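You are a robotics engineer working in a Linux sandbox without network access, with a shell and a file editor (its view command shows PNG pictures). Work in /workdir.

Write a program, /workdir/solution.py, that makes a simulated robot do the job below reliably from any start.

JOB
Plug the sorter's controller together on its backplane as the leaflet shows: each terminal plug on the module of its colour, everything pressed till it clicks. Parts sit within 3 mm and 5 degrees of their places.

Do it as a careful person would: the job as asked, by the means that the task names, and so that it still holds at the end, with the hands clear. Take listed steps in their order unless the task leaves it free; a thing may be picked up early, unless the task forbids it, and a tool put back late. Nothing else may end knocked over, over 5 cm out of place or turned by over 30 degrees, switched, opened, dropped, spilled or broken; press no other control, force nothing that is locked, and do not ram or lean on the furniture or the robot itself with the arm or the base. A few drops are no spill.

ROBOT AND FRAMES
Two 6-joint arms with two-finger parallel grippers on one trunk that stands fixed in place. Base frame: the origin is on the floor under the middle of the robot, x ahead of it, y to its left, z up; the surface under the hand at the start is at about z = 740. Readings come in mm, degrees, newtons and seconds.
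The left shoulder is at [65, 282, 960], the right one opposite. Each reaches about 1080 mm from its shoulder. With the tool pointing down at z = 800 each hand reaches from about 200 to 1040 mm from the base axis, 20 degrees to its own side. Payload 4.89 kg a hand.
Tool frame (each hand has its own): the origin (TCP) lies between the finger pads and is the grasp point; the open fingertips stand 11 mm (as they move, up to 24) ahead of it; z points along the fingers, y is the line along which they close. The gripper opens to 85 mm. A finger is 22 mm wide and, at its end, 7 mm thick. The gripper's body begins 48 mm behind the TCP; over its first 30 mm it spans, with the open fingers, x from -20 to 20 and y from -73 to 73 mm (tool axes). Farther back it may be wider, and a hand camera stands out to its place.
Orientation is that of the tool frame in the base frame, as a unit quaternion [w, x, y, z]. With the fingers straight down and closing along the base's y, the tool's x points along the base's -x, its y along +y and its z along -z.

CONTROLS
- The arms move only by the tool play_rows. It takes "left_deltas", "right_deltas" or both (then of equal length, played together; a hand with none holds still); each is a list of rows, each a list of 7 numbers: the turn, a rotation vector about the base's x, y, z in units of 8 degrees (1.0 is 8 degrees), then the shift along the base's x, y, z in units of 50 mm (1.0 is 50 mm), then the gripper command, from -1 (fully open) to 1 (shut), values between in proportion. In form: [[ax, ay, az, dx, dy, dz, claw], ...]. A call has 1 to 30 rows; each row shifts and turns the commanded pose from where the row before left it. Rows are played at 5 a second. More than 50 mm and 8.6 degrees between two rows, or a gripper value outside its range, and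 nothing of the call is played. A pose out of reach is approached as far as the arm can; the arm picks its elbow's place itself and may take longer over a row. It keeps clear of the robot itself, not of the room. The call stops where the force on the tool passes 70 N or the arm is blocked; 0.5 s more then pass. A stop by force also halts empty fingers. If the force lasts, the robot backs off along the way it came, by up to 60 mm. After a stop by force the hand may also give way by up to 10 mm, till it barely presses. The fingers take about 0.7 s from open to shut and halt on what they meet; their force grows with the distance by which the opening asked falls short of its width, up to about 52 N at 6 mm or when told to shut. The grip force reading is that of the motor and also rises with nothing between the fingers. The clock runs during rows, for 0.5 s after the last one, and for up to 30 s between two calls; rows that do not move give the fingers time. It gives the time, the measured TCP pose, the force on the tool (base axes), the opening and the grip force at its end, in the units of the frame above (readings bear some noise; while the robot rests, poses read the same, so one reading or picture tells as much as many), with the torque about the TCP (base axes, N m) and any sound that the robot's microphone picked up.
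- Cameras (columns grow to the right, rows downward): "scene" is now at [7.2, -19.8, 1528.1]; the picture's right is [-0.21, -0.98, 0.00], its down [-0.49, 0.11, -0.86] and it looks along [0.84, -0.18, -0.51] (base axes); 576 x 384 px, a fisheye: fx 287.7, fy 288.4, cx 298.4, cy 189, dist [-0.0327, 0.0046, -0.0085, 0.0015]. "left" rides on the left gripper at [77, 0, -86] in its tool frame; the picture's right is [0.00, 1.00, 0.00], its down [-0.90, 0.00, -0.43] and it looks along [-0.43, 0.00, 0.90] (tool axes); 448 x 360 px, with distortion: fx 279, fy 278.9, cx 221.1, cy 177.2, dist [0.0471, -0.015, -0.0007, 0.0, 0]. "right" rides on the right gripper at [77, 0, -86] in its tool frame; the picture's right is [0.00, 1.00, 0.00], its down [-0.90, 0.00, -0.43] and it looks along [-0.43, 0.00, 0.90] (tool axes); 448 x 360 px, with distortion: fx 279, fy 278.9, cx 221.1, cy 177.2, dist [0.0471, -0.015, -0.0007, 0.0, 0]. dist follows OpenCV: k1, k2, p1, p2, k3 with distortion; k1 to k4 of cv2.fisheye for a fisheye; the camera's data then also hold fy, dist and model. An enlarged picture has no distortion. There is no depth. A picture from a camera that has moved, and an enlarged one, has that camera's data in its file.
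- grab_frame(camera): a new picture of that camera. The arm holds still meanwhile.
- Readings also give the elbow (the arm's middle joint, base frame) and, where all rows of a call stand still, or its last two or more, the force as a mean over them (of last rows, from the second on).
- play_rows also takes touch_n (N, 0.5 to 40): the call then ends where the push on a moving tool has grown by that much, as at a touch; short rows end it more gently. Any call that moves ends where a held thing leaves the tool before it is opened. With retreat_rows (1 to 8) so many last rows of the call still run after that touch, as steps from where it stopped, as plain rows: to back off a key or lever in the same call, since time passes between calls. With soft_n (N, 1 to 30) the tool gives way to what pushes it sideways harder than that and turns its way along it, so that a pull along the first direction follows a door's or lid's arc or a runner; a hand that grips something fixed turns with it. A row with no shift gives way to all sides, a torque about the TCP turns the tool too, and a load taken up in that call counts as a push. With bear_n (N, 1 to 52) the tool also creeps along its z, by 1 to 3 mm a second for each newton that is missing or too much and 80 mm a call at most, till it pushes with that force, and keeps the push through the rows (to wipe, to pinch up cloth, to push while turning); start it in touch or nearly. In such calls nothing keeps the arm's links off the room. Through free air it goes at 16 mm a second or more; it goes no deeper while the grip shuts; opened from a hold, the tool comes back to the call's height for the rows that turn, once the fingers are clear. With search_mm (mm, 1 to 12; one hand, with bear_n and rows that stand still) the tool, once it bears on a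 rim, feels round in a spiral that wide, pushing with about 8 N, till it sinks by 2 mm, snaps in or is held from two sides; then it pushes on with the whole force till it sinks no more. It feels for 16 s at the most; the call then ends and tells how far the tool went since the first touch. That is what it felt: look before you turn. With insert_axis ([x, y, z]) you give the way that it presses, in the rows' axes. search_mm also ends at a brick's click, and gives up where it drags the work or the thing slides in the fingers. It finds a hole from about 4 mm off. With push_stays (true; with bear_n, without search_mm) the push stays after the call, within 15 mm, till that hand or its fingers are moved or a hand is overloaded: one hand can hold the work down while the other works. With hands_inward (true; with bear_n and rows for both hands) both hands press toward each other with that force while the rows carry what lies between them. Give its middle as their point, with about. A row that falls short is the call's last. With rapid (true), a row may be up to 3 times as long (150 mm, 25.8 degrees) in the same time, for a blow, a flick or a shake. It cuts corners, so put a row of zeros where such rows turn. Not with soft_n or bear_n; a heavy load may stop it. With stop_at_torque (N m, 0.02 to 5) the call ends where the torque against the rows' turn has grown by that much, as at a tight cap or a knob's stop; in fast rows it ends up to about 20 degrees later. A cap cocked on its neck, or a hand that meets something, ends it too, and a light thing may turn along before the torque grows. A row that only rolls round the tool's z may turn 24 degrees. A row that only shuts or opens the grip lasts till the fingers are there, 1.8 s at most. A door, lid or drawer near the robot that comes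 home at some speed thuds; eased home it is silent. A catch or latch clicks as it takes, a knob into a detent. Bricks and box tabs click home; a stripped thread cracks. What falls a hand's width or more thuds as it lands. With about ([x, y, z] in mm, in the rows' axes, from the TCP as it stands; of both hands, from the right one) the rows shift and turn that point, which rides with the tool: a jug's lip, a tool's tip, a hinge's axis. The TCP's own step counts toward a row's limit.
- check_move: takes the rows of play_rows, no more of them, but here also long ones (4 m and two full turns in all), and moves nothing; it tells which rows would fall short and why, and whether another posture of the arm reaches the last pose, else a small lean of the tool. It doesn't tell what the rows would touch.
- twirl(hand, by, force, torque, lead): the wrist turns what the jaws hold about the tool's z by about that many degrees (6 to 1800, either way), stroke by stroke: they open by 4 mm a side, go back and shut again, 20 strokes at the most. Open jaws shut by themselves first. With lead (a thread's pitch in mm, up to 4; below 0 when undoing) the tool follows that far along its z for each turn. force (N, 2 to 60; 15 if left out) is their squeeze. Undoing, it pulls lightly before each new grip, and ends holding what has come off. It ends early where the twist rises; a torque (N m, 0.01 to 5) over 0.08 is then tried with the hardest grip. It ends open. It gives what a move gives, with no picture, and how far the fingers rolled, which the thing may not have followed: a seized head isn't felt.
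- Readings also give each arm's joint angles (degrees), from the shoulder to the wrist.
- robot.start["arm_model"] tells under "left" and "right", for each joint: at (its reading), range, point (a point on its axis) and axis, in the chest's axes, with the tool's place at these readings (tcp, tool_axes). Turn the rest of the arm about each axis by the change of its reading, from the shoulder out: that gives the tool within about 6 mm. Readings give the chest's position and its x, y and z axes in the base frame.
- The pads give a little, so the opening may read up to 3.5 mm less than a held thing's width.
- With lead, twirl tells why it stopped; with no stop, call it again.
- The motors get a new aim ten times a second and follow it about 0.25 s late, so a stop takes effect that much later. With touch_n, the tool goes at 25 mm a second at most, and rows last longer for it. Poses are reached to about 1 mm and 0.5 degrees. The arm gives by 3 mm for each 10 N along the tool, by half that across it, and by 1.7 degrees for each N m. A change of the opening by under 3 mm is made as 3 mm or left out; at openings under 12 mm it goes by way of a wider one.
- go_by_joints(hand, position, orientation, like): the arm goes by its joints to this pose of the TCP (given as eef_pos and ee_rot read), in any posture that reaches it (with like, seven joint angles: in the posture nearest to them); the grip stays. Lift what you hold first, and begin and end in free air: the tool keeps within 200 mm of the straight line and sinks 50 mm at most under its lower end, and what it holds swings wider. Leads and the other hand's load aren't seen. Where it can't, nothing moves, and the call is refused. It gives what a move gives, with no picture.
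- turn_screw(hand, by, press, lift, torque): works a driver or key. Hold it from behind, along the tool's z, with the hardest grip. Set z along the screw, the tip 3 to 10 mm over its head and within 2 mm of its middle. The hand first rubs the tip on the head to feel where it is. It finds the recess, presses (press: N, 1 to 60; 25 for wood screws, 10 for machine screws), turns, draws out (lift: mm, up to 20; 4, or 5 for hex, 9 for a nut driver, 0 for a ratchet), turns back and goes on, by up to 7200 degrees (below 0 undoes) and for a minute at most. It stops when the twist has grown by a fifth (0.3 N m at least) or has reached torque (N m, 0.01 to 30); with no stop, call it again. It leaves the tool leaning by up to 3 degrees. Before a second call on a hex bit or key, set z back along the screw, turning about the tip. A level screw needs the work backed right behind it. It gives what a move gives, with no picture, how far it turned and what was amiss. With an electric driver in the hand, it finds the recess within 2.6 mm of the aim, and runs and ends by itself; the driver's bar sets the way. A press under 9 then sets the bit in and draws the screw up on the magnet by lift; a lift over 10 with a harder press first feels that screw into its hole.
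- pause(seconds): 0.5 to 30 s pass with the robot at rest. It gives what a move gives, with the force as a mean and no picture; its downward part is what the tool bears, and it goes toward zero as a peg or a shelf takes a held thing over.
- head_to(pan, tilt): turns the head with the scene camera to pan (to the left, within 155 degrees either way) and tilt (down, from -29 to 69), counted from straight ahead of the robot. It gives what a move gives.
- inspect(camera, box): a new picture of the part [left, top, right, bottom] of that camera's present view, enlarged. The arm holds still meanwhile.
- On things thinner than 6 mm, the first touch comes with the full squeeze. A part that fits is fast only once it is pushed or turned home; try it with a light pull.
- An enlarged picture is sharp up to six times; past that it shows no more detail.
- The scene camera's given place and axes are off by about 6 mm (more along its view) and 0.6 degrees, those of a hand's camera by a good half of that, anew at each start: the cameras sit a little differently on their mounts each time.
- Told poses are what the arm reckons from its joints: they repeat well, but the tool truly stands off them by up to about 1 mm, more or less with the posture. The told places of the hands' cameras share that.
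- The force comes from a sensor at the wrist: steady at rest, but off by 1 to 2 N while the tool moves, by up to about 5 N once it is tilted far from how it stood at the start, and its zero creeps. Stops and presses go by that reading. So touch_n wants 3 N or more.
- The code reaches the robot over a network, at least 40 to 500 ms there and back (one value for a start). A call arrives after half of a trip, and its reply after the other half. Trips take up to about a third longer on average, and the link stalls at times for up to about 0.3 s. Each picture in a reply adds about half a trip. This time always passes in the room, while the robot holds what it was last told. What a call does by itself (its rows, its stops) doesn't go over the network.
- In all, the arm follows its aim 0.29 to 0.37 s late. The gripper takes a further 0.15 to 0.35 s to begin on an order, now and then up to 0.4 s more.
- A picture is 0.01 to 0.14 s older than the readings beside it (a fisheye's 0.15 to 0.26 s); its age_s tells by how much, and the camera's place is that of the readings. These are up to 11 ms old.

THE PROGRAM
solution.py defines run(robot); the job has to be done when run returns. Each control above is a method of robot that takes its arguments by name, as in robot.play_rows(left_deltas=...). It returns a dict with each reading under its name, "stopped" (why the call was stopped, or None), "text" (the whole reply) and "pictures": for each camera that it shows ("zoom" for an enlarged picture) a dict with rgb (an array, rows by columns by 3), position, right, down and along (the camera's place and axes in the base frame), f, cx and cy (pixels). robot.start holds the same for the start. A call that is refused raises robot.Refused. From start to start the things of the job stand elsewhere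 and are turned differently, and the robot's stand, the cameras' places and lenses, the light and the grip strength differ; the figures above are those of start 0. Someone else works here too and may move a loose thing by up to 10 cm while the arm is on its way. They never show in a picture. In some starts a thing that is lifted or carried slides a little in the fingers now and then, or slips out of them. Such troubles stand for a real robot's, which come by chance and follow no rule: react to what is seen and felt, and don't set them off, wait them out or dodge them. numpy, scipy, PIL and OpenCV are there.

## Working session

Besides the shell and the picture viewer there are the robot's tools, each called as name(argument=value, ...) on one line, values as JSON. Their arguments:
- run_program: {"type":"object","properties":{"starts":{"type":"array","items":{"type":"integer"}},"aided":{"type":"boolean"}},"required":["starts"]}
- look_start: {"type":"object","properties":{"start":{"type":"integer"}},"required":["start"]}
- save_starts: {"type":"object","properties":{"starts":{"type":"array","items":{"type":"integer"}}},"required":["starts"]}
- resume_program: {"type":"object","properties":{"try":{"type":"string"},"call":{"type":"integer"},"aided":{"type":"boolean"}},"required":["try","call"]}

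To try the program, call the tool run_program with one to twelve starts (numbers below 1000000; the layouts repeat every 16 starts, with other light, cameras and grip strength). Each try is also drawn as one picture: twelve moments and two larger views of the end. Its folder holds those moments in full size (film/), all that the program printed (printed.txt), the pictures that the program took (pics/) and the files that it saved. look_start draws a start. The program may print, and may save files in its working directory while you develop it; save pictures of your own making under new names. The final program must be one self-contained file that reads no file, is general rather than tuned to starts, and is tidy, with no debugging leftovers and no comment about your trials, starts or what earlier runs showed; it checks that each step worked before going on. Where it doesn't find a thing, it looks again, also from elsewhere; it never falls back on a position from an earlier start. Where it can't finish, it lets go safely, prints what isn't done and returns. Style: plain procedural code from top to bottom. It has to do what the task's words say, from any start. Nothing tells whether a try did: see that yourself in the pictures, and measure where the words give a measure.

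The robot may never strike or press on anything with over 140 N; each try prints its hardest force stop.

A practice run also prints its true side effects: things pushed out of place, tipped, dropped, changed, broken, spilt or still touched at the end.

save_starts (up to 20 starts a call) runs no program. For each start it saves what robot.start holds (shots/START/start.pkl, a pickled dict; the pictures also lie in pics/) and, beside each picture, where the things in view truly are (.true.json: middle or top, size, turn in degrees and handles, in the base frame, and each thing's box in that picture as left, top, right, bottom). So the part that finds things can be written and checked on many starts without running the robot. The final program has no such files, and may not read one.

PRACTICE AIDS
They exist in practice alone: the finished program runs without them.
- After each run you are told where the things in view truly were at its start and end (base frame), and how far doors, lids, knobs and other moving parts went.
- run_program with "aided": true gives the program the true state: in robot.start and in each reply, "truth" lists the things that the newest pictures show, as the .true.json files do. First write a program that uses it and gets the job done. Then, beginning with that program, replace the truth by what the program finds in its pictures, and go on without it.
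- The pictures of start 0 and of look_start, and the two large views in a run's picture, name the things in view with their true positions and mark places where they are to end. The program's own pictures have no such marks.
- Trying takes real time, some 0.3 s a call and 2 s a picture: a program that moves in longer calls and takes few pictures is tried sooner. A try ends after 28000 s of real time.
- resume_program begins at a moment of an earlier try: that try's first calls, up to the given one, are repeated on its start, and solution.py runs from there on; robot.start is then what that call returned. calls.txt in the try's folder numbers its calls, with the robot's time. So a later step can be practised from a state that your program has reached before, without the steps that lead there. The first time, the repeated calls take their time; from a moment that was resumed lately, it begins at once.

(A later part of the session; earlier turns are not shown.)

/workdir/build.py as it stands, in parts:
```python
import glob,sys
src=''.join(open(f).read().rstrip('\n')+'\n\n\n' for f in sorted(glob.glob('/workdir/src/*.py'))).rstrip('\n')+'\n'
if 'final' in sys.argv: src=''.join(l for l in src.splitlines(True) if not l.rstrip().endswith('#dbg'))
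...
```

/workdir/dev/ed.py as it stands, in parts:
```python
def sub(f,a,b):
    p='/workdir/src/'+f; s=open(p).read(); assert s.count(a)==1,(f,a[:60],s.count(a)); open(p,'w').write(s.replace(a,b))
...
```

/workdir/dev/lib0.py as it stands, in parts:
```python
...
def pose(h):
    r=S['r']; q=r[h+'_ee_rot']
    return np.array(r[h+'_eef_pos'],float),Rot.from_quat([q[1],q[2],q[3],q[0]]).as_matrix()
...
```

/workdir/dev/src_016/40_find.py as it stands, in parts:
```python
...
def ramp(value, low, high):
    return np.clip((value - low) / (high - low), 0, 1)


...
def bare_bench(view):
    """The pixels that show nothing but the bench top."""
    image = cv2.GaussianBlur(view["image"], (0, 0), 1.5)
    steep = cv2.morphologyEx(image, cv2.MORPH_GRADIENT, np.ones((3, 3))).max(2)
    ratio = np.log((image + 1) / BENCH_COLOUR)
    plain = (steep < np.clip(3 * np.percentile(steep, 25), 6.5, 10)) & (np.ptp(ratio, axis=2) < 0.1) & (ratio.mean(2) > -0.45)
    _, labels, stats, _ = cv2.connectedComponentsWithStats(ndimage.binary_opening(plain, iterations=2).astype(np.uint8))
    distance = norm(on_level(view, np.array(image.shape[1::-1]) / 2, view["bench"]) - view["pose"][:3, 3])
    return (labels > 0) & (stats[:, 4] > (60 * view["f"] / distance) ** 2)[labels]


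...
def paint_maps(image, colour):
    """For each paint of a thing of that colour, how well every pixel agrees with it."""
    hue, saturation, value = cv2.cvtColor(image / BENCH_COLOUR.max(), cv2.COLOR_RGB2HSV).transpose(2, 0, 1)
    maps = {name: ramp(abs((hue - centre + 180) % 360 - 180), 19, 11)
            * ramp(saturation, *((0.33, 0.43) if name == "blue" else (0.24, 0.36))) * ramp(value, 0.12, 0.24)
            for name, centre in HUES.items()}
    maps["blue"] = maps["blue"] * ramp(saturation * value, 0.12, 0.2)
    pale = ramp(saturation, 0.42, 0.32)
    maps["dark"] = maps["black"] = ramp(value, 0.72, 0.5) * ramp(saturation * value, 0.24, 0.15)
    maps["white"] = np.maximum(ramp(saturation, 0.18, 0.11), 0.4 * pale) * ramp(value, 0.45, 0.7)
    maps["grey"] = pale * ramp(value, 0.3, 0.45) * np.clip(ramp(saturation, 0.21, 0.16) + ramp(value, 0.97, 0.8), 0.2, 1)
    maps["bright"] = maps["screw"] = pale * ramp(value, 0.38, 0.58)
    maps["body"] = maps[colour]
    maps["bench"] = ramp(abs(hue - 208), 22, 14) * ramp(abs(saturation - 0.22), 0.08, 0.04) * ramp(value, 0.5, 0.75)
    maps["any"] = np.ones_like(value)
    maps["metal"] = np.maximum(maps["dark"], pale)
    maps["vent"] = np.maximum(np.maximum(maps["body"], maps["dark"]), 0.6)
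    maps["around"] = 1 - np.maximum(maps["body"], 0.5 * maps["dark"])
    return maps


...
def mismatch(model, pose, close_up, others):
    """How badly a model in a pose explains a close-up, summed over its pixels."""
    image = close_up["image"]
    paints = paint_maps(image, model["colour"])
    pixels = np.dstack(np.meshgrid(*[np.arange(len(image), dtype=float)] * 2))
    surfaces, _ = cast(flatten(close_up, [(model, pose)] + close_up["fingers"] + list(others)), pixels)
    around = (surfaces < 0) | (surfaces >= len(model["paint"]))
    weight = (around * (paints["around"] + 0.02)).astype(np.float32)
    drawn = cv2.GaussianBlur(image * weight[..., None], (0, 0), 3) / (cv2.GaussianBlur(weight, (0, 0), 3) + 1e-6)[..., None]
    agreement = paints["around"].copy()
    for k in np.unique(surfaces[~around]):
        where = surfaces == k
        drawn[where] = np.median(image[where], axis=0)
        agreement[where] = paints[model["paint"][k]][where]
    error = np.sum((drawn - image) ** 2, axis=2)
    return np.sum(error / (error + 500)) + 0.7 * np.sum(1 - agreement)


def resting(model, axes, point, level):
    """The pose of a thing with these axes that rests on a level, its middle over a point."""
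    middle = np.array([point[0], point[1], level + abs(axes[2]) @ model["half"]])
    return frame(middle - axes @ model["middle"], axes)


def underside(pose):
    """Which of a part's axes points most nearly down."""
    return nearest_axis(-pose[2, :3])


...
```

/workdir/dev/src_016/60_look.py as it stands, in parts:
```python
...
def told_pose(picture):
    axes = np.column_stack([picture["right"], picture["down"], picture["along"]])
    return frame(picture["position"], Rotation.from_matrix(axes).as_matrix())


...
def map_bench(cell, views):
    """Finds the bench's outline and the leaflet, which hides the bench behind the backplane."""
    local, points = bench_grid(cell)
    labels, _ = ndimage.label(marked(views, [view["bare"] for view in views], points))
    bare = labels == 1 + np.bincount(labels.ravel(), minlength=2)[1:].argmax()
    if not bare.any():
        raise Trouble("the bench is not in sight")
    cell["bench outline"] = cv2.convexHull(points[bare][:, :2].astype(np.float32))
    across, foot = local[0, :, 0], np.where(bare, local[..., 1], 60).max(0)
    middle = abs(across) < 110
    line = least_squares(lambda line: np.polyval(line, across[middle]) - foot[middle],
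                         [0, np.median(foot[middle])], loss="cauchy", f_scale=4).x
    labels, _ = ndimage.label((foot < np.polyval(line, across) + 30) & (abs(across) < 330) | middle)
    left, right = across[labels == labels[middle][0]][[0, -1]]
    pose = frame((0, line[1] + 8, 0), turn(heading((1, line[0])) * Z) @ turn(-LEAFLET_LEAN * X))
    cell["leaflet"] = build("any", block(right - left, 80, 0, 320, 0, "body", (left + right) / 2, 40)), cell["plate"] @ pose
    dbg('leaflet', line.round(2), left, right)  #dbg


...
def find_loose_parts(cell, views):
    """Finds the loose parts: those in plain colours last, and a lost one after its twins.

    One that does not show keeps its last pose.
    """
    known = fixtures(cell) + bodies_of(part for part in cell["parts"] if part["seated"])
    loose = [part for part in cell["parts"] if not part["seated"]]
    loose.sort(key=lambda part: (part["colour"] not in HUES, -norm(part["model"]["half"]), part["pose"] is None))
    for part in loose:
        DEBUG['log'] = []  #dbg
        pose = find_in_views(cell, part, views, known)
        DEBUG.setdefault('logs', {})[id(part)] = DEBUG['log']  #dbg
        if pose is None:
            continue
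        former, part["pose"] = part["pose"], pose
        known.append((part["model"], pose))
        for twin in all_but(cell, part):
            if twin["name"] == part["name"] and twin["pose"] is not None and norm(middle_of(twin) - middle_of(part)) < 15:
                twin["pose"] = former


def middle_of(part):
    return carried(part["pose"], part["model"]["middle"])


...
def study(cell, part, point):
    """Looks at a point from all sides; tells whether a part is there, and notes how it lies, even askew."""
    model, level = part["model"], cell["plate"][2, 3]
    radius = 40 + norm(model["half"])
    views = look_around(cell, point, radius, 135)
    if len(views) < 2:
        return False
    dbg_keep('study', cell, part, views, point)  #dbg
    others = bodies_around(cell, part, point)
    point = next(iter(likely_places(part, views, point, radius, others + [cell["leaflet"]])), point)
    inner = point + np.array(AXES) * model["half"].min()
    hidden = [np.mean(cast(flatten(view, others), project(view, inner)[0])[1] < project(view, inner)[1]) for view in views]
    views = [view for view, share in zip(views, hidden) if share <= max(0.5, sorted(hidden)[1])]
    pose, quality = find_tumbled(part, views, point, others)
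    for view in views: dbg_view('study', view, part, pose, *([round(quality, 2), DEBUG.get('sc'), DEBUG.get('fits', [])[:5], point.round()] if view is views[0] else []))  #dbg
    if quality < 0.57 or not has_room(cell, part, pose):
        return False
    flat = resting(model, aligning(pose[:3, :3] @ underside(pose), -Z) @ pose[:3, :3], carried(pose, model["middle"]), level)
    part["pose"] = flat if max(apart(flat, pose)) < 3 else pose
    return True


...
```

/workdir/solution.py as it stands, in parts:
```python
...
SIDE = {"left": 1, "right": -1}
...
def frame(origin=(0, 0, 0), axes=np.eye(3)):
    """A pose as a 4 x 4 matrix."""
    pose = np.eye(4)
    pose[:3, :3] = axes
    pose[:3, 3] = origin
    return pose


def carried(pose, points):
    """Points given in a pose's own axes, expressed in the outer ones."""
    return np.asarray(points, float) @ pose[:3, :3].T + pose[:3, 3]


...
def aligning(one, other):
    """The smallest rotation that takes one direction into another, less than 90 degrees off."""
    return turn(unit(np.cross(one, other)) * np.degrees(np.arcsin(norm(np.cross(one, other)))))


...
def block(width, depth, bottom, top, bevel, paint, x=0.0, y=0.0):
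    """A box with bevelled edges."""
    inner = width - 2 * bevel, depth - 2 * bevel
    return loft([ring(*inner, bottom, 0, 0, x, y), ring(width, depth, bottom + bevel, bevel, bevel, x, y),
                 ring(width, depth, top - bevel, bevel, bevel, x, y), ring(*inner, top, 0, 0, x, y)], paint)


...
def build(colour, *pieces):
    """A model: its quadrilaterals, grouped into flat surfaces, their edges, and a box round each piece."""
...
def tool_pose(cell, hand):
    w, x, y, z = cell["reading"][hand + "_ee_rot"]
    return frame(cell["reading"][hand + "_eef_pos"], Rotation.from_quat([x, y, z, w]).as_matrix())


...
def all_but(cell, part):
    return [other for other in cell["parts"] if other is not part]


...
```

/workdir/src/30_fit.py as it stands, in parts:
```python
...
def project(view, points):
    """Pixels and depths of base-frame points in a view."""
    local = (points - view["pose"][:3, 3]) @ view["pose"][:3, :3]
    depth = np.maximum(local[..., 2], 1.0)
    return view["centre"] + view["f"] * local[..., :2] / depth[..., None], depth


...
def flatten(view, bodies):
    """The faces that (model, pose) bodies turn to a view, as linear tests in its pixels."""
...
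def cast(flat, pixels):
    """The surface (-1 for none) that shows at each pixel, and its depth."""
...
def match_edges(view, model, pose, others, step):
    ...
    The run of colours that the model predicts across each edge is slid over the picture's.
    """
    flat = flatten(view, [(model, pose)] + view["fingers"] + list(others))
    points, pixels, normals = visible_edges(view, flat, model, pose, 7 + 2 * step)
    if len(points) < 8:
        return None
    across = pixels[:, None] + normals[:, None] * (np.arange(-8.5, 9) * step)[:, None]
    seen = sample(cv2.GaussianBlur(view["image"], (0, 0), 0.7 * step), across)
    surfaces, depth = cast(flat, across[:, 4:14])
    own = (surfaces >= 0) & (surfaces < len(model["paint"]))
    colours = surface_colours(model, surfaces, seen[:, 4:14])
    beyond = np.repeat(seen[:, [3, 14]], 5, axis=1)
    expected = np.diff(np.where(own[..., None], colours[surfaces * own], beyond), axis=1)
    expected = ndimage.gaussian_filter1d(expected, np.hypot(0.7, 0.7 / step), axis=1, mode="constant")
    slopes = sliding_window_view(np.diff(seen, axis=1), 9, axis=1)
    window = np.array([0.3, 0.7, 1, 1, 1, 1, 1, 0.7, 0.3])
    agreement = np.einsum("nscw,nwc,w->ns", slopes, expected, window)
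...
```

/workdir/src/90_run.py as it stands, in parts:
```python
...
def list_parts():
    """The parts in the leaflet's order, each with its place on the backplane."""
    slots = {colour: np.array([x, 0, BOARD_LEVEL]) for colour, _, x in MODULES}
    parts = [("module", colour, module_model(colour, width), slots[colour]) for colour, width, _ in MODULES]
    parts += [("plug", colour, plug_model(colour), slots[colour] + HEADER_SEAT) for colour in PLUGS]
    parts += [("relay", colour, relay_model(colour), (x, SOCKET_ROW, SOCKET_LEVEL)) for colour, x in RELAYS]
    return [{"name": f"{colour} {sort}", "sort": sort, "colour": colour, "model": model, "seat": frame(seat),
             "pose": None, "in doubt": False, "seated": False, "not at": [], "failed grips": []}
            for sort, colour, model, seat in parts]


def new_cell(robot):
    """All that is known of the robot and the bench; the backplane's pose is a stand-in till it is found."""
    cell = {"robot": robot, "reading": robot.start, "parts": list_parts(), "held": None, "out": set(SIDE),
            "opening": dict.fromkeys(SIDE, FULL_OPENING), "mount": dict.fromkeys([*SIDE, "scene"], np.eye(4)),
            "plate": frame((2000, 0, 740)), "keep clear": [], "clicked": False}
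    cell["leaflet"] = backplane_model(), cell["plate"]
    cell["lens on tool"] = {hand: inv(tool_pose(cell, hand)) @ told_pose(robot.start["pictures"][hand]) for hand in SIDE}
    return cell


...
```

```bash
cd /workdir && cp -r src dev/src_017 && sed -n 334,356p solution.py && grep -n "play\b" src/30_fit.py src/40_find.py src/60_look.py
```

```text
def surface_colours(model, surfaces, seen):
    """Each surface's colour; one too narrow to be told takes that of its paint."""
    core = np.zeros(surfaces.shape, bool)
    core[:, 1:-1] = (surfaces[:, 1:-1] == surfaces[:, 2:]) & (surfaces[:, 1:-1] == surfaces[:, :-2])
    paints = np.array(model["paint"])
    colours = np.zeros((len(paints), 3))
    for paint in set(model["paint"]):
        where = np.isin(surfaces, np.flatnonzero(paints == paint))
        if where.any():
            colours[paints == paint] = np.median(seen[where], axis=0)
    surfaces, seen = surfaces[core], seen[core]
    for k in np.unique(surfaces[(surfaces >= 0) & (surfaces < len(paints))]):
        colours[k] = np.median(seen[surfaces == k], axis=0)
    return colours


def match_edges(view, model, pose, others, step):
    """Finds a model's edges near where a pose puts them, within four steps of so many pixels.

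    The run of colours that the model predicts across each edge is slid over the picture's.
    """
    flat = flatten(view, [(model, pose)] + view["fingers"] + list(others))
src/30_fit.py:138:def refine(model, pose, views, play, others=(), steps=(4, 4, 2, 2, 1, 1), axes=np.eye(3)):
src/30_fit.py:141:    play is how far the pose may be off: three shifts and three turns along the given axes.
src/30_fit.py:143:    spread = np.kron(np.eye(2), axes) * np.asarray(play, float)
src/40_find.py:172:def best_pose(part, views, guesses, play, others):
src/40_find.py:182:        pose, share = refine(model, guess, views, play, others, steps)
src/40_find.py:208:    model, play = part["model"], (5, 5, 5, 10, 10, 10)
src/40_find.py:224:    pose, _ = best_pose(part, views, best_few(rated, 10), play, others)
src/40_find.py:227:                     play, others)
src/60_look.py:72:def calibrate(views, plate, plate_play):
src/60_look.py:85:    play = np.array([3, 3, 4, 0.4, 0.4, 0.4, plate_play, plate_play, plate_play, 0.01, 0.01, plate_play / 4])
src/60_look.py:88:        mount = nudged(np.eye(4), values[:6] * play[:6])
src/60_look.py:91:        return mount, nudged(plate, values[6:] * play[6:])
```

```bash
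cd /workdir && cat > /tmp/t.py <<'EOF'
exec(open('/workdir/dev/ed.py').read())
import re
for f in ("30_fit.py","40_find.py","60_look.py"):
    p='/workdir/src/'+f; s=open(p).read()
    s=re.sub(r'\bplay\b','slack',s).replace('plate_play','plate_slack')
    open(p,'w').write(s)
sub("30_fit.py","surfaces, depth = cast(flat, across[:, 4:14])","surfaces, _ = cast(flat, across[:, 4:14])")
sub("40_find.py",'''    plain = (steep < np.clip(3 * np.percentile(steep, 25), 6.5, 10)) & (np.ptp(ratio, axis=2) < 0.1) & (ratio.mean(2) > -0.45)
''','''    smooth = steep < np.clip(3 * np.percentile(steep, 25), 6.5, 10)
    plain = smooth & (np.ptp(ratio, axis=2) < 0.1) & (ratio.mean(2) > -0.45)
''')
sub("40_find.py",'''    maps["grey"] = pale * ramp(value, 0.3, 0.45) * np.clip(ramp(saturation, 0.21, 0.16) + ramp(value, 0.97, 0.8), 0.2, 1)
''','''    unlike_bench = np.clip(ramp(saturation, 0.21, 0.16) + ramp(value, 0.97, 0.8), 0.2, 1)
    maps["grey"] = pale * ramp(value, 0.3, 0.45) * unlike_bench
''')
sub("40_find.py",'''    drawn = cv2.GaussianBlur(image * weight[..., None], (0, 0), 3) / (cv2.GaussianBlur(weight, (0, 0), 3) + 1e-6)[..., None]
''','''    drawn = cv2.GaussianBlur(image * weight[..., None], (0, 0), 3)
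    drawn /= (cv2.GaussianBlur(weight, (0, 0), 3) + 1e-6)[..., None]
''')
sub("60_look.py",'''    cell["leaflet"] = build("any", block(right - left, 80, 0, 320, 0, "body", (left + right) / 2, 40)), cell["plate"] @ pose
''','''    stand = build("any", block(right - left, 80, 0, 320, 0, "body", (left + right) / 2, 40))
    cell["leaflet"] = stand, cell["plate"] @ pose
''')
sub("60_look.py",'''        for twin in all_but(cell, part):
            if twin["name"] == part["name"] and twin["pose"] is not None and norm(middle_of(twin) - middle_of(part)) < 15:
''','''        for twin in (other for other in all_but(cell, part) if other["name"] == part["name"]):
            if twin["pose"] is not None and norm(middle_of(twin) - middle_of(part)) < 15:
''')
sub("60_look.py",'''    hidden = [np.mean(cast(flatten(view, others), project(view, inner)[0])[1] < project(view, inner)[1]) for view in views]
''','''    hidden = [np.mean(cast(flatten(view, others), project(view, inner)[0])[1] < project(view, inner)[1])
              for view in views]
''')
sub("60_look.py",'''    flat = resting(model, aligning(pose[:3, :3] @ underside(pose), -Z) @ pose[:3, :3], carried(pose, model["middle"]), level)
''','''    axes = aligning(pose[:3, :3] @ underside(pose), -Z) @ pose[:3, :3]
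    flat = resting(model, axes, carried(pose, model["middle"]), level)
''')
sub("90_run.py",'''    cell["lens on tool"] = {hand: inv(tool_pose(cell, hand)) @ told_pose(robot.start["pictures"][hand]) for hand in SIDE}
''','''    cell["lens on tool"] = {hand: inv(tool_pose(cell, hand)) @ told_pose(robot.start["pictures"][hand])
                            for hand in SIDE}
''')
sub("90_run.py",'"seat": frame(seat),','"seat": frame(place),')
sub("90_run.py",'for sort, colour, model, seat in parts]','for sort, colour, model, place in parts]')
EOF
python3 /tmp/t.py && python3 build.py final && awk 'length>120 {print FILENAME": "FNR": "length}' solution.py; diff -r dev/src_017 src; python3 -c "import solution; print(len(solution.list_parts()))"; python3 -m pyflakes solution.py 2>&1 | head
```

```text
1738 lines
diff -r dev/src_017/30_fit.py src/30_fit.py
110c110
<     surfaces, depth = cast(flat, across[:, 4:14])
---
>     surfaces, _ = cast(flat, across[:, 4:14])
138c138
< def refine(model, pose, views, play, others=(), steps=(4, 4, 2, 2, 1, 1), axes=np.eye(3)):
---
> def refine(model, pose, views, slack, others=(), steps=(4, 4, 2, 2, 1, 1), axes=np.eye(3)):
141c141
<     play is how far the pose may be off: three shifts and three turns along the given axes.
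---
>     slack is how far the pose may be off: three shifts and three turns along the given axes.
143c143
<     spread = np.kron(np.eye(2), axes) * np.asarray(play, float)
---
>     spread = np.kron(np.eye(2), axes) * np.asarray(slack, float)
diff -r dev/src_017/40_find.py src/40_find.py
26c26,27
<     plain = (steep < np.clip(3 * np.percentile(steep, 25), 6.5, 10)) & (np.ptp(ratio, axis=2) < 0.1) & (ratio.mean(2) > -0.45)
---
>     smooth = steep < np.clip(3 * np.percentile(steep, 25), 6.5, 10)
>     plain = smooth & (np.ptp(ratio, axis=2) < 0.1) & (ratio.mean(2) > -0.45)
49c50,51
<     maps["grey"] = pale * ramp(value, 0.3, 0.45) * np.clip(ramp(saturation, 0.21, 0.16) + ramp(value, 0.97, 0.8), 0.2, 1)
---
>     unlike_bench = np.clip(ramp(saturation, 0.21, 0.16) + ramp(value, 0.97, 0.8), 0.2, 1)
>     maps["grey"] = pale * ramp(value, 0.3, 0.45) * unlike_bench
144c146,147
<     drawn = cv2.GaussianBlur(image * weight[..., None], (0, 0), 3) / (cv2.GaussianBlur(weight, (0, 0), 3) + 1e-6)[..., None]
---
>     drawn = cv2.GaussianBlur(image * weight[..., None], (0, 0), 3)
>     drawn /= (cv2.GaussianBlur(weight, (0, 0), 3) + 1e-6)[..., None]
172c175
< def best_pose(part, views, guesses, play, others):
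---
> def best_pose(part, views, guesses, slack, others):
182c185
<         pose, share = refine(model, guess, views, play, others, steps)
---
>         pose, share = refine(model, guess, views, slack, others, steps)
208c211
<     model, play = part["model"], (5, 5, 5, 10, 10, 10)
---
>     model, slack = part["model"], (5, 5, 5, 10, 10, 10)
224c227
<     pose, _ = best_pose(part, views, best_few(rated, 10), play, others)
---
>     pose, _ = best_pose(part, views, best_few(rated, 10), slack, others)
227c230
<                      play, others)
---
>                      slack, others)
diff -r dev/src_017/60_look.py src/60_look.py
72c72
< def calibrate(views, plate, plate_play):
---
> def calibrate(views, plate, plate_slack):
85c85
<     play = np.array([3, 3, 4, 0.4, 0.4, 0.4, plate_play, plate_play, plate_play, 0.01, 0.01, plate_play / 4])
---
>     slack = np.array([3, 3, 4, 0.4, 0.4, 0.4, plate_slack, plate_slack, plate_slack, 0.01, 0.01, plate_slack / 4])
88c88
<         mount = nudged(np.eye(4), values[:6] * play[:6])
---
>         mount = nudged(np.eye(4), values[:6] * slack[:6])
91c91
<         return mount, nudged(plate, values[6:] * play[6:])
---
>         return mount, nudged(plate, values[6:] * slack[6:])
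173c173,174
<     cell["leaflet"] = build("any", block(right - left, 80, 0, 320, 0, "body", (left + right) / 2, 40)), cell["plate"] @ pose
---
>     stand = build("any", block(right - left, 80, 0, 320, 0, "body", (left + right) / 2, 40))
>     cell["leaflet"] = stand, cell["plate"] @ pose
209,210c210,211
<         for twin in all_but(cell, part):
<             if twin["name"] == part["name"] and twin["pose"] is not None and norm(middle_of(twin) - middle_of(part)) < 15:
---
>         for twin in (other for other in all_but(cell, part) if other["name"] == part["name"]):
>             if twin["pose"] is not None and norm(middle_of(twin) - middle_of(part)) < 15:
274c275,276
<     hidden = [np.mean(cast(flatten(view, others), project(view, inner)[0])[1] < project(view, inner)[1]) for view in views]
---
>     hidden = [np.mean(cast(flatten(view, others), project(view, inner)[0])[1] < project(view, inner)[1])
>               for view in views]
280c282,283
<     flat = resting(model, aligning(pose[:3, :3] @ underside(pose), -Z) @ pose[:3, :3], carried(pose, model["middle"]), level)
---
>     axes = aligning(pose[:3, :3] @ underside(pose), -Z) @ pose[:3, :3]
>     flat = resting(model, axes, carried(pose, model["middle"]), level)
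diff -r dev/src_017/90_run.py src/90_run.py
9c9
<     return [{"name": f"{colour} {sort}", "sort": sort, "colour": colour, "model": model, "seat": frame(seat),
---
>     return [{"name": f"{colour} {sort}", "sort": sort, "colour": colour, "model": model, "seat": frame(place),
11c11
<             for sort, colour, model, seat in parts]
---
>             for sort, colour, model, place in parts]
20c20,21
<     cell["lens on tool"] = {hand: inv(tool_pose(cell, hand)) @ told_pose(robot.start["pictures"][hand]) for hand in SIDE}
---
>     cell["lens on tool"] = {hand: inv(tool_pose(cell, hand)) @ told_pose(robot.start["pictures"][hand])
>                             for hand in SIDE}
16
python3.13: No module named pyflakes
```

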